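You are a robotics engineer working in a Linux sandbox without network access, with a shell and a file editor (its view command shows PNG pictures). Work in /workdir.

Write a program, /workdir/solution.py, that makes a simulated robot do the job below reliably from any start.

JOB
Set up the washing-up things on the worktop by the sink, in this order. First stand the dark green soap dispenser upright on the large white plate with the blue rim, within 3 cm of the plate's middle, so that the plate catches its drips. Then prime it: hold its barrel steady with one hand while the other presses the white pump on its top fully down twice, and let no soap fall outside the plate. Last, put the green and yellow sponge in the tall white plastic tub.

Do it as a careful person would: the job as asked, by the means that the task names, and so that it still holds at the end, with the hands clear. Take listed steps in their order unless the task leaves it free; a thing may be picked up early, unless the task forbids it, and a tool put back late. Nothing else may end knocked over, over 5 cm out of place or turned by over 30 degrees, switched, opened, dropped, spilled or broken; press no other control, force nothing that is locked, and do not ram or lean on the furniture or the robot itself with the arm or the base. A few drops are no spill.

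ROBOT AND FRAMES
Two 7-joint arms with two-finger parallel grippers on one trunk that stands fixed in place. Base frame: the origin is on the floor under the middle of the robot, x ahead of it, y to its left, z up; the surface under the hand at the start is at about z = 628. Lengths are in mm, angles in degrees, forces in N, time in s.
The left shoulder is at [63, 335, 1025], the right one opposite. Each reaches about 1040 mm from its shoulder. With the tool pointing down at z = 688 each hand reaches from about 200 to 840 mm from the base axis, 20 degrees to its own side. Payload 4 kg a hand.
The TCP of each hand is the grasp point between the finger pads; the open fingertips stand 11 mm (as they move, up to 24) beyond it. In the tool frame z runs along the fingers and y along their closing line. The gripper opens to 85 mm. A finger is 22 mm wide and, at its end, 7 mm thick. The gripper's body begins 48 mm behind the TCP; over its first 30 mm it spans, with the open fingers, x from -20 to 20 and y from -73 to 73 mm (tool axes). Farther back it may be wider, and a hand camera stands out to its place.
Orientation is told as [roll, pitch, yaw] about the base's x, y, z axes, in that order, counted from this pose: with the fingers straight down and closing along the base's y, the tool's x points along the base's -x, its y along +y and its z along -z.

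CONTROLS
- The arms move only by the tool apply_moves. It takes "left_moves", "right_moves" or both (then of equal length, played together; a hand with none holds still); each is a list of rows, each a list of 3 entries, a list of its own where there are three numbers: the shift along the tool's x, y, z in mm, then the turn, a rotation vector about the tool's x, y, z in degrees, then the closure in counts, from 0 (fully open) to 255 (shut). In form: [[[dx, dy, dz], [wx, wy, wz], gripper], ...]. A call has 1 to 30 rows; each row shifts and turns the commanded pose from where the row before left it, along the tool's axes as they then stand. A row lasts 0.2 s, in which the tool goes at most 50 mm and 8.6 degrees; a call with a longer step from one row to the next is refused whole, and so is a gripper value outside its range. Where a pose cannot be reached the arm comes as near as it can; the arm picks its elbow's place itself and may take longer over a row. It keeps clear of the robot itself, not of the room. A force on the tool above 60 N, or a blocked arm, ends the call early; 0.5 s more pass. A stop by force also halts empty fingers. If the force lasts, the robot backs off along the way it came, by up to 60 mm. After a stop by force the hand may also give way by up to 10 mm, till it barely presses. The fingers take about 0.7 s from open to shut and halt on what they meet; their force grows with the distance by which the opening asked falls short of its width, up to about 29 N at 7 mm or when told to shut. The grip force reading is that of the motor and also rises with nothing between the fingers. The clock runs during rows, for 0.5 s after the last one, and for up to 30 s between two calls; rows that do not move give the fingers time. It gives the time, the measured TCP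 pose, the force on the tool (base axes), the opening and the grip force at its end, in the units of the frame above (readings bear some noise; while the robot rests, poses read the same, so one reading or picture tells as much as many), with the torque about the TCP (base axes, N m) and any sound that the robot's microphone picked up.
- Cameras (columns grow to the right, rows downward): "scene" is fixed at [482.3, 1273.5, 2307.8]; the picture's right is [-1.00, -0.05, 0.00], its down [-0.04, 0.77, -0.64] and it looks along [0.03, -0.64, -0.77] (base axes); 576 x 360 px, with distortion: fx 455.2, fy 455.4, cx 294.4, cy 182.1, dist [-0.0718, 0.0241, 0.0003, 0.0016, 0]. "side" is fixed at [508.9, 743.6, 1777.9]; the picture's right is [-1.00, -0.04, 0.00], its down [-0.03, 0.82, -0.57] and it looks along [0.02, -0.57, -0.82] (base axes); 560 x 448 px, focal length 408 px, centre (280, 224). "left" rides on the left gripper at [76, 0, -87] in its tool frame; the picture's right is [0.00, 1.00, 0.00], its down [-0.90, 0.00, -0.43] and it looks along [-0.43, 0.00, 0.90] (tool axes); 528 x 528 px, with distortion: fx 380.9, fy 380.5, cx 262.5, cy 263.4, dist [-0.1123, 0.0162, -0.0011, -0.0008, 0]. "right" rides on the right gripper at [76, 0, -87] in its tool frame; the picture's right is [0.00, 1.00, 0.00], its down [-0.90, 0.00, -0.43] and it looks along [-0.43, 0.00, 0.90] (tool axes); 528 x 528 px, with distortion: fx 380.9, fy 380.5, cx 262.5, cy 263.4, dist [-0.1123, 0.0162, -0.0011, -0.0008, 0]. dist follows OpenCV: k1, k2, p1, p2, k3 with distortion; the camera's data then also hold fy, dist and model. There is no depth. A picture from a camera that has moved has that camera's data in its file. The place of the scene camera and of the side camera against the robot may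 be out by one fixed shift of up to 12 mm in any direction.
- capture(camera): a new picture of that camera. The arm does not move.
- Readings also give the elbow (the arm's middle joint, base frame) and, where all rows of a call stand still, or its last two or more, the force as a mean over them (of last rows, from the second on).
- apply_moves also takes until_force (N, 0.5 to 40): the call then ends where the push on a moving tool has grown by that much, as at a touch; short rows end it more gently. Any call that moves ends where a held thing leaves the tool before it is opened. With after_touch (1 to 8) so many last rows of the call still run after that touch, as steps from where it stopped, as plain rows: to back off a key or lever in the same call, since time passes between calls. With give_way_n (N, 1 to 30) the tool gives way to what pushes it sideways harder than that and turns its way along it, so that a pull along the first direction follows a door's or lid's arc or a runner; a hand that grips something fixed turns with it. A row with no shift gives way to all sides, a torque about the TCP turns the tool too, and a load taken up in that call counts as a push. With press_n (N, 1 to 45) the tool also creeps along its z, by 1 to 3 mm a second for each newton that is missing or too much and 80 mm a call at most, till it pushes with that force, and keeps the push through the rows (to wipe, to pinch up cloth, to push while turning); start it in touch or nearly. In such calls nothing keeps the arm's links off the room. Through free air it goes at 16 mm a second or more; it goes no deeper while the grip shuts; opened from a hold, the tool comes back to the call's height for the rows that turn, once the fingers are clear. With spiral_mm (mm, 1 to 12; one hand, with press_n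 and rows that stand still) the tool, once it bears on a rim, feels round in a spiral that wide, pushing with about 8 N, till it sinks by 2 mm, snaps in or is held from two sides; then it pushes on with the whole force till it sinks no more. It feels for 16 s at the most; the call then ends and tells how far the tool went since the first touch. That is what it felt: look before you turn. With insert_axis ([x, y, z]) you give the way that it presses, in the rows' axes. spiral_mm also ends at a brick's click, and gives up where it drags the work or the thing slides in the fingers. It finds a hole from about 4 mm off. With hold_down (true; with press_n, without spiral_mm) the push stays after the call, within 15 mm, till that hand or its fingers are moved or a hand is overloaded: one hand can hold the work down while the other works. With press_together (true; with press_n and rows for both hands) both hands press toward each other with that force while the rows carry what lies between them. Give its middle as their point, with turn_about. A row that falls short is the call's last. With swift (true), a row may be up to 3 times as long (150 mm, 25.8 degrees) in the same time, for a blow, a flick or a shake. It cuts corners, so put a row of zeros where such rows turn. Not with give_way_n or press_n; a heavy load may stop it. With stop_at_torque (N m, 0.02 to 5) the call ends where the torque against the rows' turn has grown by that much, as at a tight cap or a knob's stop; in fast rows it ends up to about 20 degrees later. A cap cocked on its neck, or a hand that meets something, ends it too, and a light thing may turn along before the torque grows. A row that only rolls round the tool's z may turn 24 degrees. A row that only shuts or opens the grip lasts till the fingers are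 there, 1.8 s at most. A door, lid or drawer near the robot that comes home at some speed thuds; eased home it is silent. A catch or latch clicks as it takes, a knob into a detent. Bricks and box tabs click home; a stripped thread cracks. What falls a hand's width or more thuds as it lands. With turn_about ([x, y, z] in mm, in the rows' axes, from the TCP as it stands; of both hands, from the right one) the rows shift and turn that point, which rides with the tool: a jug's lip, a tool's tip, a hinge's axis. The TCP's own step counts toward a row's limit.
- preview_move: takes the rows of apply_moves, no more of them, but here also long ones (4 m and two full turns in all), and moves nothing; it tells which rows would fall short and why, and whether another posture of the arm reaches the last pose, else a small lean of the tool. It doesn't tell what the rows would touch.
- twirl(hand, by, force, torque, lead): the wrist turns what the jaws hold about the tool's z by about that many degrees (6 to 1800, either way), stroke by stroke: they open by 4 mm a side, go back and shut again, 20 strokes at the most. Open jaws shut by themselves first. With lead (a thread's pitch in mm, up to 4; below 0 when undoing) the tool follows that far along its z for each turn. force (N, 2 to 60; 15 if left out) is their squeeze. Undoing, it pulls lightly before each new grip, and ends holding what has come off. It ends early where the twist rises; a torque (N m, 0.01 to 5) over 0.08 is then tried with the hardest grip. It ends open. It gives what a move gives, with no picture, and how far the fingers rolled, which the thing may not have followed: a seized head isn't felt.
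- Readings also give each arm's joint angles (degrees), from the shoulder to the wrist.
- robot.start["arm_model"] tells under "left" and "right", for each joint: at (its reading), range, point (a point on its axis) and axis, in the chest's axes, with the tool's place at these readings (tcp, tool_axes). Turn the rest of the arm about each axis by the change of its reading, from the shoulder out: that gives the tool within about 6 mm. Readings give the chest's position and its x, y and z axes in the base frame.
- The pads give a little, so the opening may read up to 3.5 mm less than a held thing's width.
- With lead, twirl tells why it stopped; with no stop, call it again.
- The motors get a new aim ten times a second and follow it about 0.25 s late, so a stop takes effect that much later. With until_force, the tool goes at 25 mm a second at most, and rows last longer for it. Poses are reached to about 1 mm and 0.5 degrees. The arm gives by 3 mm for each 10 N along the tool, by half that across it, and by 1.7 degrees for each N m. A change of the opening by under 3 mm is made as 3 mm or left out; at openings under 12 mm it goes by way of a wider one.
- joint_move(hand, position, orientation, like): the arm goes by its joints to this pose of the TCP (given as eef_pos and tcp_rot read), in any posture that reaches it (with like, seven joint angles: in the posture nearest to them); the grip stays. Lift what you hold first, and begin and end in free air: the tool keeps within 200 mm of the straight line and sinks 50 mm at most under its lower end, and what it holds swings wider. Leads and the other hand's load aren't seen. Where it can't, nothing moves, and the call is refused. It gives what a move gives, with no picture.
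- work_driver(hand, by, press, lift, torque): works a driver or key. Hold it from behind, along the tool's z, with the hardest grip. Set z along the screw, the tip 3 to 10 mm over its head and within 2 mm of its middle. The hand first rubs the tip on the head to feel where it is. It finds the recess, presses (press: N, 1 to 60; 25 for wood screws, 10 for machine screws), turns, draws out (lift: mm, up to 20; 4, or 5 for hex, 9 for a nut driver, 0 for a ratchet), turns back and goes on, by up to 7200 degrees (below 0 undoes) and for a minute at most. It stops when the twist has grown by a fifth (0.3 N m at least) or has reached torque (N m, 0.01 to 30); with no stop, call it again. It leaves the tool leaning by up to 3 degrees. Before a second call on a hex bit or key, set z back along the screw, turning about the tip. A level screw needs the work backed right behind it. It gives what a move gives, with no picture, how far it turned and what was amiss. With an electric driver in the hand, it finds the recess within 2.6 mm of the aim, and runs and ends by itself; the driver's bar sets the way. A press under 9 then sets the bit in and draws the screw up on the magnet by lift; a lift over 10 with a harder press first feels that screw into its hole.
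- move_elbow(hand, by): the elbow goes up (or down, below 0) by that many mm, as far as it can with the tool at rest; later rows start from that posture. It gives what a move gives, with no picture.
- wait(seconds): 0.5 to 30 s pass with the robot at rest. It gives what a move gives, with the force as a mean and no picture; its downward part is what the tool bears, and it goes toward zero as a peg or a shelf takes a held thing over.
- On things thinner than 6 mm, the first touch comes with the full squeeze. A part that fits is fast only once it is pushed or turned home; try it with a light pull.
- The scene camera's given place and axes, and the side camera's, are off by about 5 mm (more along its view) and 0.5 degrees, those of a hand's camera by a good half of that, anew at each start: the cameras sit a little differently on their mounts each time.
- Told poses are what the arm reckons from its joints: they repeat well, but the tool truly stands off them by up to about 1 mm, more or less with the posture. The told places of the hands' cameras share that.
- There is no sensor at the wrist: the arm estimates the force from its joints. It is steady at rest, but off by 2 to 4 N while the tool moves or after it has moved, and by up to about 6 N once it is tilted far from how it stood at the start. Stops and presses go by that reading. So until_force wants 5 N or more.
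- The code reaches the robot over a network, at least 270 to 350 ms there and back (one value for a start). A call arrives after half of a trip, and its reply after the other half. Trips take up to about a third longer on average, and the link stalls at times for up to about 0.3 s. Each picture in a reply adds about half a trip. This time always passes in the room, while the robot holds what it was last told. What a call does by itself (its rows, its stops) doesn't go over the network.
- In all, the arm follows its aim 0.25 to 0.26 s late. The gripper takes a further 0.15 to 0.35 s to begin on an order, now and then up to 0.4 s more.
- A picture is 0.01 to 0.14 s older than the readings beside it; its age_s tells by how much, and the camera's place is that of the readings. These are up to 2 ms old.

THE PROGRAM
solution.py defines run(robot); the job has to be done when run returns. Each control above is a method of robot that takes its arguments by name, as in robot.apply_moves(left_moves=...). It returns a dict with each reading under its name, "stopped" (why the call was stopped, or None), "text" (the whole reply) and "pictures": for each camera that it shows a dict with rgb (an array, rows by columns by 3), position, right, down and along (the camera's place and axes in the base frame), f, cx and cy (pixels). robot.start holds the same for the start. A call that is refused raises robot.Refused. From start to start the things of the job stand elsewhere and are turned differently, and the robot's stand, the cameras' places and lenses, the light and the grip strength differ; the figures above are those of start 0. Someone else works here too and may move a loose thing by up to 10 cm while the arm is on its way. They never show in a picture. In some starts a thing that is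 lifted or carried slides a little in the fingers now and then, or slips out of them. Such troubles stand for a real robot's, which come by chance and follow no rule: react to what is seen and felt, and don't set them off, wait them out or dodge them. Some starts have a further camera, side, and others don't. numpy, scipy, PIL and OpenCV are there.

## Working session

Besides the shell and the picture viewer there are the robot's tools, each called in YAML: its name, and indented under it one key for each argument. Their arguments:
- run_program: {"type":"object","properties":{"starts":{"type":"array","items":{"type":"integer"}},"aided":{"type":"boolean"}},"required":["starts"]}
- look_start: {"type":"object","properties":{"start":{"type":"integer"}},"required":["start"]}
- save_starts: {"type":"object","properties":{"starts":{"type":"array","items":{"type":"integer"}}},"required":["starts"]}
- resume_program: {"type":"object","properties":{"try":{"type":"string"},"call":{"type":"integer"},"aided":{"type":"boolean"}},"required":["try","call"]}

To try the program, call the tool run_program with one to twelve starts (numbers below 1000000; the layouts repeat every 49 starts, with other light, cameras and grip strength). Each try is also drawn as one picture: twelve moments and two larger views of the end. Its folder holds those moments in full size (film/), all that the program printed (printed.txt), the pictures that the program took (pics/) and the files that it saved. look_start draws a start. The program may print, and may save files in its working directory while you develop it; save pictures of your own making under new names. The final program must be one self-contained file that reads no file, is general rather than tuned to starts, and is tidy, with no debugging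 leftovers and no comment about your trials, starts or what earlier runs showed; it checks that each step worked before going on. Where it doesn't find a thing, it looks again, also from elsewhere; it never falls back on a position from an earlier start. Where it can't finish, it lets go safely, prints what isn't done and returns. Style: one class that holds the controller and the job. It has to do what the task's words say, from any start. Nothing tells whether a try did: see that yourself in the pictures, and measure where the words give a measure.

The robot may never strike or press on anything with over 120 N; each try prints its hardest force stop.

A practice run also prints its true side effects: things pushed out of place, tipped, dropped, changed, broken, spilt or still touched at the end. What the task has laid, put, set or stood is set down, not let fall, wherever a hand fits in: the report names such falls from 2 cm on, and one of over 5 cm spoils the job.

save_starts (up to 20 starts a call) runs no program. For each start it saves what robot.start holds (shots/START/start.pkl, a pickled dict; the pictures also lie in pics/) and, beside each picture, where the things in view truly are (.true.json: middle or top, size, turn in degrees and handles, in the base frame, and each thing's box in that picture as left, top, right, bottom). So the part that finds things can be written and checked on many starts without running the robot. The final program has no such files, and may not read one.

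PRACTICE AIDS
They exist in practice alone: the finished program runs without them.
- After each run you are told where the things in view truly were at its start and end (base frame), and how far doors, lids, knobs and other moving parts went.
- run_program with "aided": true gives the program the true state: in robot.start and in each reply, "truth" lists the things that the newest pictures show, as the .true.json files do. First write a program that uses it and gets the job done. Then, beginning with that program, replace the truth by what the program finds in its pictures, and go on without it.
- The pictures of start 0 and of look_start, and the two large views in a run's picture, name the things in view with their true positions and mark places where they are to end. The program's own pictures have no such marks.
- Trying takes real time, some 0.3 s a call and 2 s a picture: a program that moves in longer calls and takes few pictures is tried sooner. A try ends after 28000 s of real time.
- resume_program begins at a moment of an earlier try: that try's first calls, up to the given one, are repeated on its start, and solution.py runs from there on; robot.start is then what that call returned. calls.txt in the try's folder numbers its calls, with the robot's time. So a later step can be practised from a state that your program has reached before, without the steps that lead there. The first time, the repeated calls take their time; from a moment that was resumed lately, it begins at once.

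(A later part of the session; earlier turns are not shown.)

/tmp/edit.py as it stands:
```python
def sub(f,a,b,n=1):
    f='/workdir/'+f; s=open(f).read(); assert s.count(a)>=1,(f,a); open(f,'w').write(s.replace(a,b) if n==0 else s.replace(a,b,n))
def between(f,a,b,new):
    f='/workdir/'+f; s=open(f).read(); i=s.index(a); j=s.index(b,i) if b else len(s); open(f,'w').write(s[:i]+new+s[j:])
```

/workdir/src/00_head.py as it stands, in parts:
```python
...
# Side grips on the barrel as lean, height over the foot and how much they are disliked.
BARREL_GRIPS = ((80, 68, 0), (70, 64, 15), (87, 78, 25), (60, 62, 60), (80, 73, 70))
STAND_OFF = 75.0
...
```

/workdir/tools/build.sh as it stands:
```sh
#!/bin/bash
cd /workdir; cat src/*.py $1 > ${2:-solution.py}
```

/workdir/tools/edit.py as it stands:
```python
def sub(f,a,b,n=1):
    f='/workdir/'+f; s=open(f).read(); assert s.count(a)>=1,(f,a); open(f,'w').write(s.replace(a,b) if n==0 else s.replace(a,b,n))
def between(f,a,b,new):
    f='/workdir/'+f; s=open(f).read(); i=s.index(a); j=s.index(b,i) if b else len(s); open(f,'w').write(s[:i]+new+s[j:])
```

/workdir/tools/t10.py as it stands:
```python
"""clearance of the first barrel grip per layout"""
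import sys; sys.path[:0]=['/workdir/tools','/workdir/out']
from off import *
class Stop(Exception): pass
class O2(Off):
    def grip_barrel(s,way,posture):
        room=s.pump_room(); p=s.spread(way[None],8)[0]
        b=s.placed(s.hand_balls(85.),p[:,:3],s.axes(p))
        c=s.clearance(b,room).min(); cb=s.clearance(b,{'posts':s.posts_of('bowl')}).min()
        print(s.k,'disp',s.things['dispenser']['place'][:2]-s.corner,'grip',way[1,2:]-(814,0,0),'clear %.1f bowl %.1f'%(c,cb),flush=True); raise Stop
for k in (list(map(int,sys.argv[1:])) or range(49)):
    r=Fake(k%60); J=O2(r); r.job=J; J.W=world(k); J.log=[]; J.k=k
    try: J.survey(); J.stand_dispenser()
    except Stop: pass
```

```bash
cd /workdir/tools; cat > e.py <<'EOF'
from edit import *
sub('src/00_head.py',"(80, 73, 70))","(80, 73, 30))")
EOF
python e.py; cd ..; tools/build.sh "" out/dev.py; python tools/t10.py | grep -v 'grip \[ *64'; python tools/off.py 0 5 31 37 46 2 26 27
```

```text
0 disp [532. -39.] grip [73. 18. 80.] clear 6.3 bowl 50.5
2 disp [ 532. -113.] grip [73. -9. 80.] clear 11.2 bowl 11.2
5 disp [ 537. -349.] grip [ 73. -21.  80.] clear 1.8 bowl 4.2
6 disp [507. -41.] grip [73. 15. 80.] clear 27.1 bowl 58.5
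7 disp [514. -49.] grip [73. 27. 80.] clear 17.6 bowl 36.5
10 disp [ 514. -114.] grip [ 73. -24.  80.] clear 11.8 bowl 14.9
14 disp [516. -60.] grip [73. 15. 80.] clear 24.7 bowl 38.8
23 disp [502. -45.] grip [73. 15. 80.] clear 17.4 bowl 56.0
25 disp [514. -40.] grip [73. 15. 80.] clear 26.7 bowl 57.7
26 disp [ 520. -103.] grip [73.  3. 80.] clear 11.7 bowl 11.7
28 disp [529. -79.] grip [73. 12. 80.] clear 14.1 bowl 21.6
30 disp [508. -50.] grip [73. 21. 80.] clear 27.1 bowl 44.9
31 disp [ 519. -120.] grip [73. -3. 80.] clear 6.8 bowl 6.8
35 disp [519. -40.] grip [73. 15. 80.] clear 21.7 bowl 56.5
37 disp [ 514. -114.] grip [ 73. -24.  80.] clear 11.8 bowl 14.9
38 disp [520. -49.] grip [73.  6. 80.] clear 13.6 bowl 54.4
39 disp [516. -56.] grip [73. 21. 80.] clear 20.0 bowl 37.0
43 disp [503. -43.] grip [73. 15. 80.] clear 27.1 bowl 57.6
46 disp [ 521. -355.] grip [ 73. -42.  80.] clear 0.5 bowl 2.1
47 disp [518. -39.] grip [73. 15. 80.] clear 22.7 bowl 57.7
0 ok 91 9s d[18 80] >[42 80]o0 d[22 0] >[-108  0]o0 d[57 70] P[0 0] >[57 70]o0 s[3 -38] >[63 52]z2,d17 s[-27 12] >[-27 12]z9,d403
5 ok 77 8s d[-21 80] >[33 80]o3 d[87 70] P[0 0] >[87 70]o3 s[69 -20] >[89 70]z2,d29 s[-1 12] >[-1 12]z9,d431
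31 ok 93 8s d[-3 80] >[57 80]o0 d[-100  -0] >[9 -0]o0 d[24 70] P[0 0] >[24 70]o0 s[-117 -20] >[-117  70]z2,d107 s[-27 -32] >[123 -32]z17,d513BAG23
37 ok 97 9s d[-24 80] >[57 80]o14 d[-99 -0] >[42 -0]o14 d[57 80] P[0 0] >[57 80]o14 s[91 -20] >[91 70]z2,d29 s[-179 -32] >[121 -32]z13,d366BAG19
46 ok 96 8s d[-42 80] >[48 80]o0 d[-35  0] >[-120  0]o0 d[45 70] P[0 0] >[45 70]o0 s[-78 -20] >[-118  70]z2,d107 s[-28 -32] >[107 -32]z13,d463BAG18
2 ok 92 10s d[-9 80] >[78 80]o0 d[-5 0] >[-93  0]o0 d[72 70] P[0 0] >[72 70]o0 s[90 -20] >[50 70]z2,d242 s[-40 12] >[-40 12]z10,d296
26 ok 86 9s d[3 80] >[42 80]o0 d[15 0] >[-108  0]o0 d[57 70] P[0 0] >[57 70]o0 s[-93 48] >[-93 -42]z2,d109 s[-3 0] >[-3 0]z9,d332
27 ok 74 8s d[-6 70] >[42 70]o0 d[48 70] P[0 0] >[48 70]o0 s[-51 -20] >[-71 70]z2,d29 s[19 22] >[-11 22]z9,d248
```

```bash
cd /workdir; for c in 45 55; do sed -i -E "s/\(80, 73, [0-9]+\)\)/(80, 73, $c))/" src/00_head.py; tools/build.sh "" out/dev.py; echo $c; python tools/t10.py | grep -v 'grip \[ *64'; done
```

```text
45
0 disp [532. -39.] grip [78. 12. 87.] clear 10.7 bowl 57.3
5 disp [ 537. -349.] grip [ 73. -21.  80.] clear 1.8 bowl 4.2
31 disp [ 519. -120.] grip [73. -3. 80.] clear 6.8 bowl 6.8
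37 disp [ 514. -114.] grip [ 73. -24.  80.] clear 11.8 bowl 14.9
46 disp [ 521. -355.] grip [ 73. -42.  80.] clear 0.5 bowl 2.1
55
0 disp [532. -39.] grip [78. 12. 87.] clear 10.7 bowl 57.3
5 disp [ 537. -349.] grip [ 68. -21.  80.] clear -1.0 bowl -0.8
31 disp [ 519. -120.] grip [78. -9. 87.] clear 11.5 bowl 11.5
37 disp [ 514. -114.] grip [ 73. -24.  80.] clear 11.8 bowl 14.9
46 disp [ 521. -355.] grip [ 73. -42.  80.] clear 0.5 bowl 2.1
```

```bash
cd /workdir; sed -i -E "s/\(80, 73, [0-9]+\)\)/(80, 73, 45))/" src/00_head.py; tools/build.sh "" out/dev.py; tools/build.sh tools/dbg.py; grep -n BARREL_GRIPS solution.py
```

```text
58:BARREL_GRIPS = ((80, 68, 0), (70, 64, 15), (87, 78, 25), (60, 62, 60), (80, 73, 45))
1265:        for grip in BARREL_GRIPS:
1314:            plans = [self.barrel_grip(foot, grip, room, cost_of) for grip in BARREL_GRIPS[:3]]
```

run_program:
  starts: [340,389,438,299,348,397,325,331]

```text
start 340: the program ran to its end; ended at 335 s after 158 calls; force stops 0; side effects: none; picture: runs/025_start340/film.png
truly, at the start (base frame, mm): dish soap dispenser middle [772.0, -501.0, 875.0], turned 145.0 degrees; dinner plate middle [587.0, 191.0, 824.0], turned 126.0 degrees; soap pump middle [777.0, -494.0, 965.0], slid to -0.0 (shut 0.0, open 14.0); sponge middle [296.0, 83.0, 826.0]; white tub middle [714.0, -91.0, 875.0], turned 2.0 degrees; muddy lime middle [372.0, 10.0, 829.0], turned -90.0 degrees; muddy lime middle [322.0, -50.0, 828.0], turned -90.0 degrees; bag of lemons middle [744.0, -348.0, 1236.0], turned -90.0 degrees; bag of chayote middle [745.0, -170.0, 1234.0], turned -90.0 degrees
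truly, at the end (base frame, mm): dish soap dispenser middle [583.0, 194.0, 879.0], turned 146.0 degrees; dinner plate middle [587.0, 191.0, 824.0], turned 126.0 degrees; soap pump middle [588.0, 201.0, 969.0], slid to -0.0 (shut 0.0, open 14.0); sponge middle [714.0, -90.0, 861.0]; white tub middle [713.0, -90.0, 875.0], turned 2.0 degrees; muddy lime middle [372.0, 10.0, 829.0], turned -90.0 degrees; tall glass middle [602.0, -81.0, 868.0], turned -90.0 degrees; muddy lime middle [322.0, -50.0, 828.0], turned -90.0 degrees; bag of lemons middle [744.0, -348.0, 1236.0], turned -90.0 degrees; opened fish sauce bottle cap middle [720.0, 560.0, 1004.0], turned -90.0 degrees; bag of chayote middle [745.0, -170.0, 1234.0], turned -90.0 degrees; dish brush middle [350.0, 460.0, 830.0], turned -85.0 degrees
truly, parts that move: soap pump slides from 0 (shut) to 14 (open) mm: -0 at the start, -0 to 14 on the way, -0 at the end; sink tap spout turns from 0 (shut) to 60 (open) degrees: 0 at the start, 0 to 0 on the way, 0 at the end; sink tap lever turns from 0 (shut) to 40 (open) degrees: -0 at the start, -0 to -0 on the way, -0 at the end; top window-side drawer slides from 0 (shut) to 360 (open) mm: -0 at the start, -0 to -0 on the way, -0 at the end
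Stroke 1: the pump went down by 14.9 mm, to its stop.
Stroke 2: the pump went down by 14.3 mm, to its stop.
Done: the primed dispenser stands 5 mm from the plate's middle, and the sponge is in the tub.

start 389: the program ran to its end; ended at 332 s after 150 calls; force stops 0; side effects: none; picture: runs/025_start389/film.png
truly, at the start (base frame, mm): dish soap dispenser middle [772.0, -501.0, 875.0], turned 145.0 degrees; dinner plate middle [587.0, 191.0, 824.0], turned 126.0 degrees; soap pump middle [777.0, -494.0, 965.0], slid to -0.0 (shut 0.0, open 14.0); sponge middle [296.0, 83.0, 826.0]; white tub middle [714.0, -91.0, 875.0], turned 2.0 degrees; muddy lime middle [372.0, 10.0, 829.0], turned -90.0 degrees; bag of chayote middle [745.0, -170.0, 1234.0], turned -90.0 degrees; muddy lime middle [322.0, -50.0, 828.0], turned -90.0 degrees
truly, at the end (base frame, mm): dish soap dispenser middle [587.0, 191.0, 879.0], turned 178.0 degrees; dinner plate middle [587.0, 191.0, 824.0], turned 126.0 degrees; soap pump middle [588.0, 200.0, 969.0], slid to -0.0 (shut 0.0, open 14.0); sponge middle [716.0, -94.0, 861.0]; white tub middle [714.0, -91.0, 875.0], turned 2.0 degrees; muddy lime middle [372.0, 10.0, 829.0], turned -90.0 degrees; tall glass middle [602.0, -81.0, 868.0], turned -90.0 degrees; muddy lime middle [322.0, -50.0, 828.0], turned -90.0 degrees; bag of lemons middle [744.0, -348.0, 1236.0], turned -90.0 degrees; opened fish sauce bottle cap middle [720.0, 560.0, 1004.0], turned -90.0 degrees; bag of chayote middle [745.0, -170.0, 1234.0], turned -90.0 degrees; dish brush middle [350.0, 460.0, 830.0], turned -85.0 degrees
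truly, parts that move: soap pump slides from 0 (shut) to 14 (open) mm: -0 at the start, -0 to 14 on the way, -0 at the end; sink tap spout turns from 0 (shut) to 60 (open) degrees: 0 at the start, 0 to 0 on the way, 0 at the end; sink tap lever turns from 0 (shut) to 40 (open) degrees: -0 at the start, -0 to -0 on the way, -0 at the end; top window-side drawer slides from 0 (shut) to 360 (open) mm: -0 at the start, -0 to -0 on the way, -0 at the end
Stroke 1: the pump went down by 14.8 mm, to its stop.
Stroke 2: the pump went down by 14.8 mm, to its stop.
Done: the primed dispenser stands 2 mm from the plate's middle, and the sponge is in the tub.

start 438: the program ran to its end; ended at 348 s after 163 calls; force stops 0; side effects: none; picture: runs/025_start438/film.png
truly, at the start (base frame, mm): dish soap dispenser middle [772.0, -501.0, 875.0], turned 145.0 degrees; dinner plate middle [587.0, 191.0, 824.0], turned 126.0 degrees; soap pump middle [777.0, -494.0, 965.0], slid to -0.0 (shut 0.0, open 14.0); sponge middle [296.0, 83.0, 826.0]; white tub middle [714.0, -91.0, 875.0], turned 2.0 degrees; muddy lime middle [372.0, 10.0, 829.0], turned -90.0 degrees; tall glass middle [602.0, -81.0, 868.0], turned -90.0 degrees; muddy lime middle [322.0, -50.0, 828.0], turned -90.0 degrees; bag of chayote middle [745.0, -170.0, 1234.0], turned -90.0 degrees
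truly, at the end (base frame, mm): dish soap dispenser middle [585.0, 191.0, 879.0], turned 145.0 degrees; dinner plate middle [587.0, 191.0, 824.0], turned 126.0 degrees; soap pump middle [590.0, 198.0, 969.0], slid to -0.0 (shut 0.0, open 14.0); sponge middle [714.0, -92.0, 861.0]; white tub middle [713.0, -90.0, 875.0], turned 2.0 degrees; bag of lemons middle [744.0, -348.0, 1236.0], turned -90.0 degrees; bag of chayote middle [745.0, -170.0, 1234.0], turned -90.0 degrees; tall glass middle [602.0, -81.0, 868.0], turned -90.0 degrees; rice bowl middle [765.0, -382.0, 842.0], turned -90.0 degrees; sink tap spout middle [692.0, -612.0, 1154.0], turned to 0.0 degrees (shut 0.0, open 60.0); noodle bowl middle [610.0, -293.0, 668.0], turned -90.0 degrees; muddy lime middle [322.0, -50.0, 828.0], turned -90.0 degrees; rice bowl middle [440.0, -272.0, 656.0], turned -90.0 degrees; muddy lime middle [372.0, 10.0, 829.0], turned -90.0 degrees; opened fish sauce bottle cap middle [720.0, 560.0, 1004.0], turned -90.0 degrees; sink tap lever middle [787.0, -614.0, 883.0], turned to -0.0 degrees (shut 0.0, open 40.0)
truly, parts that move: soap pump slides from 0 (shut) to 14 (open) mm: -0 at the start, -0 to 14 on the way, -0 at the end; sink tap spout turns from 0 (shut) to 60 (open) degrees: 0 at the start, 0 to 0 on the way, 0 at the end; sink tap lever turns from 0 (shut) to 40 (open) degrees: -0 at the start, -0 to -0 on the way, -0 at the end; top window-side drawer slides from 0 (shut) to 360 (open) mm: -0 at the start, -0 to -0 on the way, -0 at the end
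Stroke 1: the pump went down by 13.8 mm, to its stop.
Stroke 2: the pump went down by 13.5 mm, to its stop.
Done: the primed dispenser stands 2 mm from the plate's middle, and the sponge is in the tub.

start 299: the program ran to its end; ended at 301 s after 141 calls; force stops 0; side effects: none; picture: runs/025_start299/film.png
truly, at the start (base frame, mm): dish soap dispenser middle [838.0, -295.0, 875.0], turned 170.0 degrees; dinner plate middle [570.0, 435.0, 824.0], turned -90.0 degrees; soap pump middle [840.0, -286.0, 965.0], slid to -0.0 (shut 0.0, open 14.0); sponge middle [377.0, 441.0, 826.0]; white tub middle [793.0, 351.0, 875.0], turned 38.0 degrees; muddy lime middle [420.0, 235.0, 828.0], turned -90.0 degrees; muddy lime middle [470.0, 295.0, 829.0], turned -90.0 degrees; sink tap spout middle [742.0, -412.0, 1154.0], turned to 0.0 degrees (shut 0.0, open 60.0)
truly, at the end (base frame, mm): dish soap dispenser middle [573.0, 435.0, 879.0], turned -132.0 degrees; dinner plate middle [570.0, 435.0, 824.0], turned -90.0 degrees; soap pump middle [566.0, 441.0, 969.0], slid to -0.0 (shut 0.0, open 14.0); sponge middle [794.0, 350.0, 861.0]; white tub middle [793.0, 351.0, 875.0], turned 38.0 degrees; muddy lime middle [470.0, 295.0, 829.0], turned -90.0 degrees; muddy lime middle [420.0, 235.0, 828.0], turned -90.0 degrees; dish brush middle [400.0, 660.0, 830.0], turned -85.0 degrees; tall glass middle [700.0, 204.0, 868.0], turned -90.0 degrees; sink tap spout middle [742.0, -412.0, 1154.0], turned to 0.0 degrees (shut 0.0, open 60.0); opened fish sauce bottle cap middle [770.0, 760.0, 1004.0], turned -90.0 degrees
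truly, parts that move: soap pump slides from 0 (shut) to 14 (open) mm: -0 at the start, -0 to 14 on the way, -0 at the end; sink tap spout turns from 0 (shut) to 60 (open) degrees: 0 at the start, 0 to 0 on the way, 0 at the end; sink tap lever turns from 0 (shut) to 40 (open) degrees: -0 at the start, -0 to -0 on the way, -0 at the end; top window-side drawer slides from 0 (shut) to 360 (open) mm: -0 at the start, -0 to -0 on the way, -0 at the end
Stroke 1: the pump went down by 13.6 mm, to its stop.
Stroke 2: the pump went down by 13.9 mm, to its stop.
Done: the primed dispenser stands 2 mm from the plate's middle, and the sponge is in the tub.

start 348: the program ran to its end; ended at 317 s after 138 calls; force stops 0; side effects: none; picture: runs/025_start348/film.png
truly, at the start (base frame, mm): dish soap dispenser middle [838.0, -295.0, 875.0], turned 170.0 degrees; dinner plate middle [570.0, 435.0, 824.0], turned -90.0 degrees; soap pump middle [840.0, -286.0, 965.0], slid to -0.0 (shut 0.0, open 14.0); sponge middle [377.0, 441.0, 826.0]; white tub middle [793.0, 351.0, 875.0], turned 38.0 degrees; muddy lime middle [420.0, 235.0, 828.0], turned -90.0 degrees; muddy lime middle [470.0, 295.0, 829.0], turned -90.0 degrees; tall glass middle [700.0, 204.0, 868.0], turned -90.0 degrees; bag of chayote middle [795.0, 30.0, 1234.0], turned -90.0 degrees; sink tap spout middle [742.0, -412.0, 1154.0], turned to 0.0 degrees (shut 0.0, open 60.0)
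truly, at the end (base frame, mm): dish soap dispenser middle [572.0, 436.0, 879.0], turned -133.0 degrees; dinner plate middle [570.0, 435.0, 824.0], turned -90.0 degrees; soap pump middle [565.0, 442.0, 969.0], slid to -0.0 (shut 0.0, open 14.0); sponge middle [798.0, 351.0, 861.0]; white tub middle [793.0, 351.0, 875.0], turned 38.0 degrees; muddy lime middle [470.0, 295.0, 829.0], turned -90.0 degrees; muddy lime middle [420.0, 235.0, 828.0], turned -90.0 degrees; dish brush middle [400.0, 660.0, 830.0], turned -85.0 degrees; tall glass middle [700.0, 204.0, 868.0], turned -90.0 degrees; sink tap spout middle [742.0, -412.0, 1154.0], turned to 0.0 degrees (shut 0.0, open 60.0); opened fish sauce bottle cap middle [770.0, 760.0, 1004.0], turned -90.0 degrees
truly, parts that move: soap pump slides from 0 (shut) to 14 (open) mm: -0 at the start, -0 to 14 on the way, -0 at the end; sink tap spout turns from 0 (shut) to 60 (open) degrees: 0 at the start, 0 to 0 on the way, 0 at the end; sink tap lever turns from 0 (shut) to 40 (open) degrees: -0 at the start, -0 to -0 on the way, -0 at the end; top window-side drawer slides from 0 (shut) to 360 (open) mm: -0 at the start, -0 to -0 on the way, -0 at the end
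Setback: the dispenser is no longer where it was.
Stroke 1: the pump went down by 14.4 mm, to its stop.
Stroke 2: the pump went down by 14.7 mm, to its stop.
Done: the primed dispenser stands 2 mm from the plate's middle, and the sponge is in the tub.

start 397: the program ran to its end; ended at 286 s after 131 calls; force stops 0; side effects: none; picture: runs/025_start397/film.png
truly, at the start (base frame, mm): dish soap dispenser middle [838.0, -295.0, 875.0], turned 170.0 degrees; dinner plate middle [570.0, 435.0, 824.0], turned -90.0 degrees; soap pump middle [840.0, -286.0, 965.0], slid to -0.0 (shut 0.0, open 14.0); sponge middle [377.0, 441.0, 826.0]; white tub middle [793.0, 351.0, 875.0], turned 38.0 degrees; muddy lime middle [420.0, 235.0, 828.0], turned -90.0 degrees; muddy lime middle [470.0, 295.0, 829.0], turned -90.0 degrees; tall glass middle [700.0, 204.0, 868.0], turned -90.0 degrees; bag of chayote middle [795.0, 30.0, 1234.0], turned -90.0 degrees; sink tap spout middle [742.0, -412.0, 1154.0], turned to 0.0 degrees (shut 0.0, open 60.0)
truly, at the end (base frame, mm): dish soap dispenser middle [570.0, 437.0, 879.0], turned -132.0 degrees; dinner plate middle [570.0, 435.0, 824.0], turned -90.0 degrees; soap pump middle [563.0, 444.0, 969.0], slid to -0.0 (shut 0.0, open 14.0); sponge middle [791.0, 352.0, 861.0]; white tub middle [793.0, 351.0, 875.0], turned 38.0 degrees; muddy lime middle [470.0, 295.0, 829.0], turned -90.0 degrees; muddy lime middle [420.0, 235.0, 828.0], turned -90.0 degrees; dish brush middle [400.0, 660.0, 830.0], turned -85.0 degrees; tall glass middle [700.0, 204.0, 868.0], turned -90.0 degrees; sink tap spout middle [742.0, -412.0, 1154.0], turned to 0.0 degrees (shut 0.0, open 60.0); opened fish sauce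 bottle cap middle [770.0, 760.0, 1004.0], turned -90.0 degrees
truly, parts that move: soap pump slides from 0 (shut) to 14 (open) mm: -0 at the start, -0 to 14 on the way, -0 at the end; sink tap spout turns from 0 (shut) to 60 (open) degrees: 0 at the start, 0 to 0 on the way, 0 at the end; sink tap lever turns from 0 (shut) to 40 (open) degrees: -0 at the start, -0 to -0 on the way, -0 at the end; top window-side drawer slides from 0 (shut) to 360 (open) mm: -0 at the start, -0 to -0 on the way, -0 at the end
Stroke 1: the pump went down by 13.7 mm, to its stop.
Stroke 2: the pump went down by 14.2 mm, to its stop.
Done: the primed dispenser stands 3 mm from the plate's middle, and the sponge is in the tub.

start 325: the program ran to its end; ended at 453 s after 210 calls; force stops 0; side effects: none; picture: runs/025_start325/film.png
truly, at the start (base frame, mm): dish soap dispenser middle [819.0, -215.0, 875.0], turned -70.0 degrees; dinner plate middle [613.0, 265.0, 824.0], turned -86.0 degrees; soap pump middle [810.0, -218.0, 965.0], slid to -0.0 (shut 0.0, open 14.0); sponge middle [394.0, 167.0, 826.0]; white tub middle [810.0, -45.0, 875.0], turned -90.0 degrees; muddy lime middle [470.0, 27.0, 829.0], turned -90.0 degrees; muddy lime middle [420.0, -33.0, 828.0], turned -90.0 degrees; dish brush middle [400.0, 510.0, 830.0], turned -85.0 degrees
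truly, at the end (base frame, mm): dish soap dispenser middle [611.0, 263.0, 879.0], turned 119.0 degrees; dinner plate middle [613.0, 265.0, 824.0], turned -86.0 degrees; soap pump middle [619.0, 268.0, 969.0], slid to -0.0 (shut 0.0, open 14.0); sponge middle [813.0, -42.0, 861.0]; white tub middle [808.0, -41.0, 875.0], turned -89.0 degrees; tall glass middle [700.0, -64.0, 868.0], turned -90.0 degrees; bag of chayote middle [796.0, -119.0, 1234.0], turned -97.0 degrees; bag of lemons middle [792.0, -300.0, 1236.0], turned -90.0 degrees; muddy lime middle [420.0, -33.0, 828.0], turned -90.0 degrees; rice bowl middle [815.0, -332.0, 842.0], turned -90.0 degrees; muddy lime middle [470.0, 27.0, 829.0], turned -90.0 degrees; noodle bowl middle [660.0, -243.0, 668.0], turned -90.0 degrees; rice bowl middle [490.0, -222.0, 656.0], turned -90.0 degrees; sink tap spout middle [742.0, -562.0, 1154.0], turned to 0.0 degrees (shut 0.0, open 60.0); dish brush middle [400.0, 510.0, 830.0], turned -85.0 degrees; opened fish sauce bottle cap middle [770.0, 610.0, 1004.0], turned -90.0 degrees
truly, parts that move: soap pump slides from 0 (shut) to 14 (open) mm: -0 at the start, -0 to 14 on the way, -0 at the end; sink tap spout turns from 0 (shut) to 60 (open) degrees: 0 at the start, 0 to 0 on the way, 0 at the end; sink tap lever turns from 0 (shut) to 40 (open) degrees: -0 at the start, -0 to -0 on the way, -0 at the end; top window-side drawer slides from 0 (shut) to 360 (open) mm: -0 at the start, -0 to -0 on the way, -0 at the end
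Stroke 1: the pump went down by 14.5 mm, to its stop.
Stroke 2: the pump went down by 14.3 mm, to its stop.
Done: the primed dispenser stands 2 mm from the plate's middle, and the sponge is in the tub.

start 331: the program ran to its end; ended at 402 s after 184 calls; force stops 0; side effects: none; picture: runs/025_start331/film.png
truly, at the start (base frame, mm): dish soap dispenser middle [815.0, -160.0, 875.0], turned -90.0 degrees; dinner plate middle [598.0, 563.0, 824.0], turned 90.0 degrees; soap pump middle [806.0, -160.0, 965.0], slid to -0.0 (shut 0.0, open 14.0); sponge middle [586.0, 295.0, 826.0]; white tub middle [802.0, 12.0, 875.0], turned 105.0 degrees; muddy lime middle [420.0, 192.0, 828.0], turned -90.0 degrees; muddy lime middle [470.0, 252.0, 829.0], turned -90.0 degrees; sink tap spout middle [742.0, -512.0, 1154.0], turned to 0.0 degrees (shut 0.0, open 60.0); tall glass middle [700.0, 161.0, 868.0], turned -90.0 degrees
truly, at the end (base frame, mm): dish soap dispenser middle [587.0, 549.0, 879.0], turned 162.0 degrees; dinner plate middle [598.0, 563.0, 824.0], turned 90.0 degrees; soap pump middle [590.0, 558.0, 969.0], slid to -0.0 (shut 0.0, open 14.0); sponge middle [805.0, 10.0, 861.0]; white tub middle [801.0, 13.0, 875.0], turned 106.0 degrees; opened fish sauce bottle cap middle [770.0, 660.0, 1004.0], turned -90.0 degrees; dish brush middle [400.0, 560.0, 830.0], turned -85.0 degrees; opened fish sauce bottle middle [770.0, 660.0, 910.0], turned -90.0 degrees; mung bean jar lid middle [760.0, 780.0, 915.0], turned -90.0 degrees; mung bean jar middle [760.0, 780.0, 865.0], turned -90.0 degrees; tomato ketchup bottle flip lid middle [780.0, 885.0, 1010.0], turned to -0.0 degrees (shut 0.0, open 150.0); muddy lime middle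 [470.0, 252.0, 829.0], turned -90.0 degrees; sink tap spout middle [742.0, -512.0, 1154.0], turned to 0.0 degrees (shut 0.0, open 60.0)
truly, parts that move: soap pump slides from 0 (shut) to 14 (open) mm: -0 at the start, -0 to 14 on the way, -0 at the end; sink tap spout turns from 0 (shut) to 60 (open) degrees: 0 at the start, 0 to 0 on the way, 0 at the end; sink tap lever turns from 0 (shut) to 40 (open) degrees: -0 at the start, -0 to -0 on the way, -0 at the end; tomato ketchup bottle flip lid turns from 0 (shut) to 150 (open) degrees: -0 at the start, -0 to -0 on the way, -0 at the end; top window-side drawer slides from 0 (shut) to 360 (open) mm: -0 at the start, -0 to -0 on the way, -0 at the end; left window handle turns from 0 (shut) to 90 (open) degrees: 0 at the start, 0 to 0 on the way, 0 at the end
Setback: the dispenser is no longer where it was.
Setback: the right hand did not get through (stopped in row 1 (right hand): the arm was blocked; the commanded pose is now the measured one).
Stroke 1: the pump went down by 13.5 mm, to its stop.
Stroke 2: the pump went down by 13.8 mm, to its stop.
Done: the primed dispenser stands 16 mm from the plate's middle, and the sponge is in the tub.
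```

```bash
cd /workdir; cat src/10_kin.py src/40_see.py
```

```text
    # ------------------------------------------------------------------ poses and kinematics

    @staticmethod
    def level(heading):
        """The level unit vector with this heading."""
        angle = np.radians(heading)
        return np.stack([np.cos(angle), np.sin(angle), np.zeros_like(angle)], -1)

    @staticmethod
    def wrap(angle):
        return (angle + 180) % 360 - 180

    @classmethod
    def axes(cls, pose):
        """The tool's axes, as columns, for poses."""
        ahead, lean = cls.level(pose[..., 3]), np.radians(pose[..., 4:5])
        x = ahead * np.cos(lean) + np.array([0, 0, 1]) * np.sin(lean)
        z = ahead * np.sin(lean) - np.array([0, 0, 1]) * np.cos(lean)
        return np.stack([x, np.cross(z, x), z], -1)

    @classmethod
    def shifted(cls, pose, ahead=0.0, aside=0.0, up=0.0, turn=0.0):
        """Poses moved along their heading, to the left of it and upward, then turned about the vertical."""
        moved = np.array(pose, float)
        moved[..., :3] += cls.level(moved[..., 3]) * np.asarray(ahead)[..., None]
        moved[..., :3] += cls.level(moved[..., 3] + 90) * np.asarray(aside)[..., None]
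        moved[..., 2] += up
        moved[..., 3] += turn
        return moved

    @staticmethod
    def spread(corners, steps):
        """Evenly spaced points along straight legs between the corners (second axis from the end)."""
        share = np.arange(1, steps + 1)[:, None] / steps
        legs = corners[..., :-1, None, :] * (1 - share) + corners[..., 1:, None, :] * share
        return np.concatenate([corners[..., :1, :], legs.reshape(*corners.shape[:-2], -1, corners.shape[-1])], -2)

    @staticmethod
    def choices(*options):
        """Every combination of the options, as one array for each option."""
        return np.array(list(itertools.product(*options)), float).T

    def tool(self, hand):
        """The measured place and axes of a tool."""
        turn = Rotation.from_euler("xyz", self.state[f"{hand}_tcp_rot"], degrees=True).as_matrix()
        return np.array(self.state[f"{hand}_eef_pos"], float), turn @ np.diag([-1.0, 1, -1])

    def pose(self, hand):
        place, axes = self.tool(hand)
        heading = np.degrees(np.arctan2(axes[0, 1], -axes[1, 1]))
        return np.array([*place, heading, np.degrees(np.arctan2(axes[2, 0], -axes[2, 2]))])

    def joints(self, hand):
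        return np.array(self.state[f"{hand}_joint angles"], float)

    def gap(self, hand):
        return min(self.state[f"{hand}_finger_gap"], OPEN)

    def read_arm(self, hand):
        """An arm's model in the base frame, restated for all joints at zero."""
        model, chest = self.state["arm_model"][hand], np.array(self.state["chest axes"]).T
        origin, direction = np.array(self.state["chest position"]), np.array(model["axis"]) @ chest.T
        arm = {"point": np.array(model["point"]) @ chest.T + origin, "tcp": chest @ model["tcp"] + origin,
               "axis": direction / np.linalg.norm(direction, axis=1, keepdims=True),
               "axes": Rotation.from_matrix(chest @ np.array(model["tool_axes"]).T).as_matrix(),
               "range": np.array(model["range"])}
        arm["tcp"], arm["axes"], arm["point"], arm["axis"] = self.forward(arm, -np.array(model["at"]))
        return arm

    @staticmethod
    def forward(arm, joints):
        """The tool's place and axes and each joint's point and axis, for any stack of postures."""
        turn = np.broadcast_to(np.eye(3), joints.shape[:-1] + (3, 3))
        shift, points, directions = np.zeros(joints.shape[:-1] + (3,)), [], []
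        for point, axis, angle in zip(arm["point"], arm["axis"], np.moveaxis(np.radians(joints), -1, 0)):
            points.append(turn @ point + shift)
            directions.append(turn @ axis)
            skew, angle = np.cross(np.eye(3), axis), np.asarray(angle)[..., None, None]
            turn = turn @ (np.eye(3) + np.sin(angle) * skew + (1 - np.cos(angle)) * (skew @ skew))
            shift = points[-1] - turn @ point
        return turn @ arm["tcp"] + shift, turn @ arm["axes"], np.stack(points, -2), np.stack(directions, -2)

    def settle(self, hand, joints, pose, rounds):
        """Brings postures to poses with the least joint motion, as the arm does. Also gives the miss."""
        wanted = self.axes(pose)
        for left in range(rounds, -1, -1):
            place, axes, points, directions = self.forward(self.arms[hand], joints)
            miss = np.concatenate([pose[..., :3] - place, 150 * np.cross(axes, wanted, axis=-2).sum(-1)], -1)
            if not left:
                return joints, np.linalg.norm(miss, axis=-1)
            effect = np.concatenate([np.cross(directions, place[..., None, :] - points), 300 * directions], -1)
            pull = np.linalg.solve(np.swapaxes(effect, -1, -2) @ effect + 60 * np.eye(6), miss[..., None])
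            step = np.degrees(effect @ pull)[..., 0]
            joints = joints + step / np.maximum(1, np.abs(step).max(-1, keepdims=True) / 25)

    def posture(self, hand, pose, swivel, flipped):
        """The joints for poses, with the elbow swung outward by swivel and the wrist either way round."""
        arm, axes = self.arms[hand], self.axes(pose)
        shoulder, elbow, wrist = arm["point"][[1, 3, 5]]
        upper, fore = np.linalg.norm(elbow - shoulder), np.linalg.norm(wrist - elbow)
        line = pose[..., :3] - axes[..., 2] * np.linalg.norm(arm["tcp"] - wrist) - shoulder
        span = np.linalg.norm(line, axis=-1, keepdims=True)
        line, span = line / span, np.clip(span, upper - fore + 1, upper + fore - 1)
        side = np.cross([0, 0, 1], line)
        side /= np.linalg.norm(side, axis=-1, keepdims=True)
        swing = np.radians(np.asarray(swivel) * np.sign(shoulder[1]))[..., None]
        bulge = np.cross(line, side) * np.cos(swing) + side * np.sin(swing)
        along = (span ** 2 + upper ** 2 - fore ** 2) / (2 * span)
        first = (line * along + bulge * np.sqrt(upper ** 2 - along ** 2)) / upper
        second, hinge = (line * span - first * upper) / fore, np.cross(bulge, line)

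        def ball_joint(turn, other_way):
            middle = np.arccos(np.clip(turn[..., 2, 2], -1, 1))
            outer = np.arctan2(turn[..., 1, 2], turn[..., 0, 2]), np.arctan2(turn[..., 2, 1], -turn[..., 2, 0])
            angles = np.degrees(np.stack([outer[0], middle, outer[1]], -1))
            return np.where(other_way(angles)[..., None], self.wrap(angles * [1, -1, 1] + [180, 0, 180]), angles)

        links = [np.stack([np.cross(hinge, link), hinge, link], -1) for link in (first, second)]
        joints = np.concatenate([
            ball_joint(links[0], lambda angles: np.abs(angles[..., 2]) > 110),
            np.degrees(np.arccos(np.sum(first * second, -1, keepdims=True))),
            ball_joint(np.swapaxes(links[1], -1, -2) @ axes @ arm["axes"].T,
                       lambda angles: (np.abs(angles[..., 0]) > 90) != flipped)], -1)
        return self.settle(hand, joints * np.sign(arm["axis"].sum(1)), pose, 3)[0]

    def follow(self, hand, joints, path):
        """The postures that the arm goes through along paths, and how far each is from being workable."""
        postures, misses = [], []
        for pose in np.moveaxis(path, -2, 0):
            joints, miss = self.settle(hand, joints, pose, 3)
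            postures.append(joints)
            misses.append(miss)
        postures = np.stack(postures, -2)
        return postures, np.maximum(np.stack(misses, -1) - 1, 0) + np.maximum(3 - self.slack(hand, postures), 0)

    def slack(self, hand, joints):
        """How far postures are from the nearest joint limit."""
        low, high = self.arms[hand]["range"].T
        return np.minimum(joints - low, high - joints).min(-1)


    # ------------------------------------------------------------------ seeing

    def look(self, hand):
        self.last_view[hand] = self.view(hand, self.robot.capture(camera=hand)["pictures"][hand])
        return self.last_view[hand]

    def view(self, hand, picture):
        """A hand's picture freed of distortion, with each pixel rated from -1 to 1 for every colour."""
        lens = np.diag([picture["f"], picture.get("fy", picture["f"]), 1.0])
        lens[:2, 2] = picture["cx"], picture["cy"]
        grid = cv2.initUndistortRectifyMap(lens, np.array(picture.get("dist", np.zeros(5))), None, PINHOLE,
                                           (PICTURE, PICTURE), cv2.CV_32FC1)
        rgb = cv2.GaussianBlur(cv2.remap(picture["rgb"].astype(np.float32), *grid, cv2.INTER_LINEAR), (0, 0), 0.7)
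        view = {"hand": hand, "told": np.array(picture["position"], float), "tool": self.tool(hand)[1],
                "matrix": PINHOLE @ np.array([picture["right"], picture["down"], picture["along"]])}
        rgb = self.balance(hand, rgb)
        shade = np.log(rgb + 12)
        if self.gap(hand) > OPEN - 1:
            self.calibrate(view, shade[..., 1])
        seen = cv2.remap(np.ones(picture["rgb"].shape[:2], np.uint8), *grid, cv2.INTER_NEAREST)
        view["seen"] = cv2.erode(seen, np.ones((5, 5))).astype(np.float32) * ~self.hidden(view)
        view.update({name: (2 * share - 1) * view["seen"] for name, share in self.colours(rgb, shade).items()})
        return view

    def balance(self, hand, rgb):
        """A picture without its camera's colour cast, which is judged by all the bright, pale pixels seen so far."""
        pixels = rgb[::6, ::6].reshape(-1, 3) + 1
        ratios = pixels / pixels[:, 1:2]
        pale = (pixels.max(1) < 250) & (pixels[:, 1] > 130) & (np.abs(np.log(ratios)).max(1) < 0.22)
        self.casts[hand].extend(ratios[pale])
        return rgb / np.median([np.ones(3), *self.casts[hand]], 0).astype(np.float32)

    @staticmethod
    def colours(rgb, shade):
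        """How much each pixel looks like each of the things, from 0 to 1. shade is the picture's logarithm."""
        def rising(values, low, high):
            return np.clip((values - low) / (high - low), 0, 1).astype(np.float32)

        def blurred(values, width):
            return cv2.GaussianBlur(values, (0, 0), width)

        red, light, blue = shade[..., 0] - shade[..., 1], rgb[..., 1], shade[..., 2] - shade[..., 1]
        yellow = rising(-blue - red, 0.28, 0.4) * rising(np.abs(red - 0.1), 0.19, 0.11) * rising(light, 55, 75)
        overexposed = rising(light, 232, 246) * rising(np.abs(red), 0.16, 0.1)
        yellow = np.maximum(yellow, overexposed * rising(-blue, 0.12, 0.2))
        green = rising(-red, 0.09, 0.19) * rising(-blue, 0.09, 0.17) * rising(blue - red, -0.34, -0.19)
        wood = rising(red, 0.12, 0.23) * rising(rgb[..., 0] - light, 14, 24) * (1 - yellow)
        nearby = np.maximum(cv2.dilate(light, np.ones((7, 7))), 140)
        white = rising(light / nearby, 0.55, 0.75) * rising(np.abs(red), 0.16, 0.09) * rising(np.abs(blue), 0.24, 0.16)
        rim = rising(blue - red, 0.1, 0.22) * rising(light, 55, 75)
        scourer = rising(-red, 0.27, 0.39) * rising(-blue, 0.11, 0.21)
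        bottle = rising(-red, -0.09, 0.07) * rising(blue, 0.05, -0.03) * rising(light, 135, 105) * (1 - scourer)
        glow = (rgb[..., 0] / 255) ** 2.2 - (light / 255) ** 2.2
        usual = (cv2.blur(glow * wood, (151, 151)) + 1e-4) / (cv2.blur(wood, (151, 151)) + 1e-3)
        busy = blurred(np.sqrt((cv2.Sobel(shade, -1, 1, 0) ** 2 + cv2.Sobel(shade, -1, 0, 1) ** 2).sum(-1)), 1.5)
        glassy = np.maximum(rising(glow / usual, 0.6, 0.3), rising(busy, 0.5, 1.1))
        glassy *= 1 - rising(blurred(rim + scourer, 4), 0.1, 0.4)
        return {"wood": wood, "white": white, "china": np.maximum(white, rim), "dark": 1 - np.maximum(white, rim),
                "sponge": np.maximum(green, yellow), "bottle": bottle,
                "glass": glassy * (1 - blurred(white, 2)) + 0.5 * blurred(white, 2)}

    def calibrate(self, view, shade):
        """Gathers evidence on how far a hand's camera sits from its told place, from the edges of the open pads."""
        hand, (place, axes) = view["hand"], self.tool(view["hand"])
        slopes = [cv2.Sobel(cv2.GaussianBlur(shade, (0, 0), 0.8), -1, *order) for order in ((1, 0), (0, 1))]
        for edge in np.concatenate([np.array(PAD_EDGES) * [1, side, 1] for side in (-1, 1)]):
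            points = place + self.spread(edge, int(np.linalg.norm(edge[1] - edge[0]) / 5) + 2) @ axes.T
            spots = (points - view["told"] - (MOUNTS @ axes.T)[:, None]) @ view["matrix"].T
            spots = (spots[..., :2] / spots[..., 2:]).astype(np.float32)
            along = (spots[:, -1] - spots[:, 0]).mean(0)
            across = (slopes[0] * along[1] - slopes[1] * along[0]) / np.linalg.norm(along)
            contrast = np.abs(cv2.remap(across, spots, None, cv2.INTER_LINEAR).mean(1))
            self.mount_score[hand] += np.sqrt(contrast) * len(points)

    def eye(self, view):
        return view["told"] + view["tool"] @ MOUNTS[self.mount_score[view["hand"]].argmax()]

    def project(self, view, points):
        spots = (points - self.eye(view)) @ view["matrix"].T
        return spots[..., :2] / np.maximum(spots[..., 2:], 1)

    def sample(self, view, colour, points):
        spots = self.project(view, points)
        return ndimage.map_coordinates(view[colour], np.moveaxis(spots[..., ::-1], -1, 0), order=1)

    @staticmethod
    def rays(view, step):
        """The directions in which squares of step by step pixels look."""
        pixels = np.broadcast_arrays(*np.meshgrid(*[np.arange((step - 1) / 2, PICTURE, step)] * 2), 1)
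        rays = np.stack(pixels, -1) @ np.linalg.inv(view["matrix"]).T
        return rays / np.linalg.norm(rays, axis=-1, keepdims=True)

    def hidden(self, view):
        """The pixels that the robot's own hands and arms may cover."""
        rays = self.rays(view, 4)
        covered = np.zeros(rays.shape[:2], bool)
        for hand in HANDS:
            balls = self.placed(self.hand_balls(self.gap(hand)), *self.tool(hand))
            if hand != view["hand"]:
                balls = [*balls, *self.arm_balls(hand, self.joints(hand))]
            for *centre, radius in balls:
                offset = centre - self.eye(view)
                if np.linalg.norm(offset) > radius + 30:
                    covered |= rays @ offset > np.sqrt(offset @ offset - (radius + 3) ** 2)
        return np.kron(covered, np.ones((4, 4), bool))

    @classmethod
    def turned(cls, outline):
        """Points on an upright body of revolution."""
        circle = cls.level(np.arange(0, 360, 10.0))
        return np.concatenate([circle * radius + [0, 0, height] for radius, height in outline])

    def paint(self, view, parts):
        """A patch of the picture in which each convex part is painted with its number, and where the patch lies."""
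        spots = [np.clip(self.project(view, points), -2000, 2000) for points, _ in parts]
        low = np.clip(np.concatenate(spots).min(0) - 9, 0, PICTURE).astype(int)
        high = np.clip(np.concatenate(spots).max(0) + 10, 0, PICTURE).astype(int)
        patch = np.zeros(np.maximum(high - low, 0)[::-1], np.uint8)
        for number, part in enumerate(spots if patch.size else (), 1):
            cv2.fillConvexPoly(patch, cv2.convexHull(np.round((part - low) * 16).astype(np.int32)), number, shift=4)
        return patch, (slice(low[1], high[1]), slice(low[0], high[0]))

    def match(self, views, parts):
        """How well convex parts, each with its colour, explain the views: 1 is perfect, 0 says nothing."""
        colours = sorted({colour for _, colour in parts} - {None, "background"})
        background = np.array([True] + [colour == "background" for _, colour in parts])
        agreed, seen, whole = np.zeros((3, 2, len(colours)))
        for view in views:
            patch, window = self.paint(view, parts)
            for index, colour in enumerate(colours if patch.any() else ()):
                inside = np.array([False] + [own == colour for _, own in parts], np.uint8)[patch]
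                around = cv2.dilate(inside, np.ones((3, 3)), iterations=7) * background[patch]
                for row, (mask, sign) in enumerate(((inside, 1), (around, -1))):
                    agreed[row, index] += sign * np.sum(view[colour][window] * mask)
                    seen[row, index] += np.sum(view["seen"][window] * mask)
                    whole[row, index] += np.count_nonzero(mask)
        return float(np.mean(agreed / (0.85 * seen + 0.15 * whole + 150)))

    def fit(self, views, model, seeds, steps):
        """The best match of a model and its parameters, climbing from the best seeds."""
        results, begun = [], []
        for _, best in sorted(((self.match(views, model(*seed)), tuple(seed)) for seed in seeds), reverse=True)[:12]:
            if len(begun) == 3 or any(np.all(np.abs(np.subtract(best, seed)) < 5 * np.array(steps)) for seed in begun):
                continue
            begun.append(best)
            for scale in (1, 0.4):
                simplex = best + np.vstack([np.zeros(len(steps)), np.diag(steps) * scale])
                options = {"initial_simplex": simplex, "xatol": 0.2, "fatol": 1e-3, "maxfev": 150}
                found = optimize.minimize(lambda guess: -self.match(views, model(*guess)), best,
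                                          method="Nelder-Mead", options=options)
                best = found.x
            if np.all(np.abs(best - begun[-1])[:2] < 45):
                results.append((-found.fun, best))
        return max(results, key=lambda result: result[0], default=(0.0, None))

    def seeds(self, views, colour, region, height, radius):
        """Places in a region (two corners) around which the views mostly show a colour at some height."""
        x, y = self.choices(*(np.arange(low, high, np.clip(radius / 3, 12, 25)) for low, high in zip(*region)))
        points = np.stack([x, y, np.full(len(x), height)], -1)
        around = points[:, None] + 0.6 * radius * self.level(np.arange(0, 360, 45.0))
        rating = sum(self.sample(view, colour, around).mean(1) for view in views)
        return points[[index for index in np.argsort(-rating)[:250] if rating[index] > 0.1], :2]

    @staticmethod
    def masked(view, keep):
        return {key: layer * keep if np.shape(layer) == keep.shape else layer for key, layer in view.items()}

    def blank(self, views, names):
        """The views with these things, as far as they are known, taken out."""
        parts = [part for name in names if name in self.things for part in self.parts(name, self.things[name])]
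        views = list(views)
        for index, view in enumerate(views if parts else ()):
            patch, window = self.paint(view, parts)
            covered = np.zeros((PICTURE, PICTURE), np.uint8)
            covered[window] = patch
            views[index] = self.masked(view, cv2.dilate(covered, np.ones((7, 7))) == 0)
        return views

    def over_wood(self, view):
        """The pixels that have the wooden part of the worktop, or its upstand, behind them."""
        eye, rays = self.eye(view), self.rays(view, 1)
        spots = eye[:2] + rays[..., :2] * (eye[2] - WORKTOP) / np.maximum(-rays[..., 2:], 1e-3) - self.corner
        return np.all((spots > 4) & (spots < (720, WORK_AREA[1][1] + 50)), -1)
```

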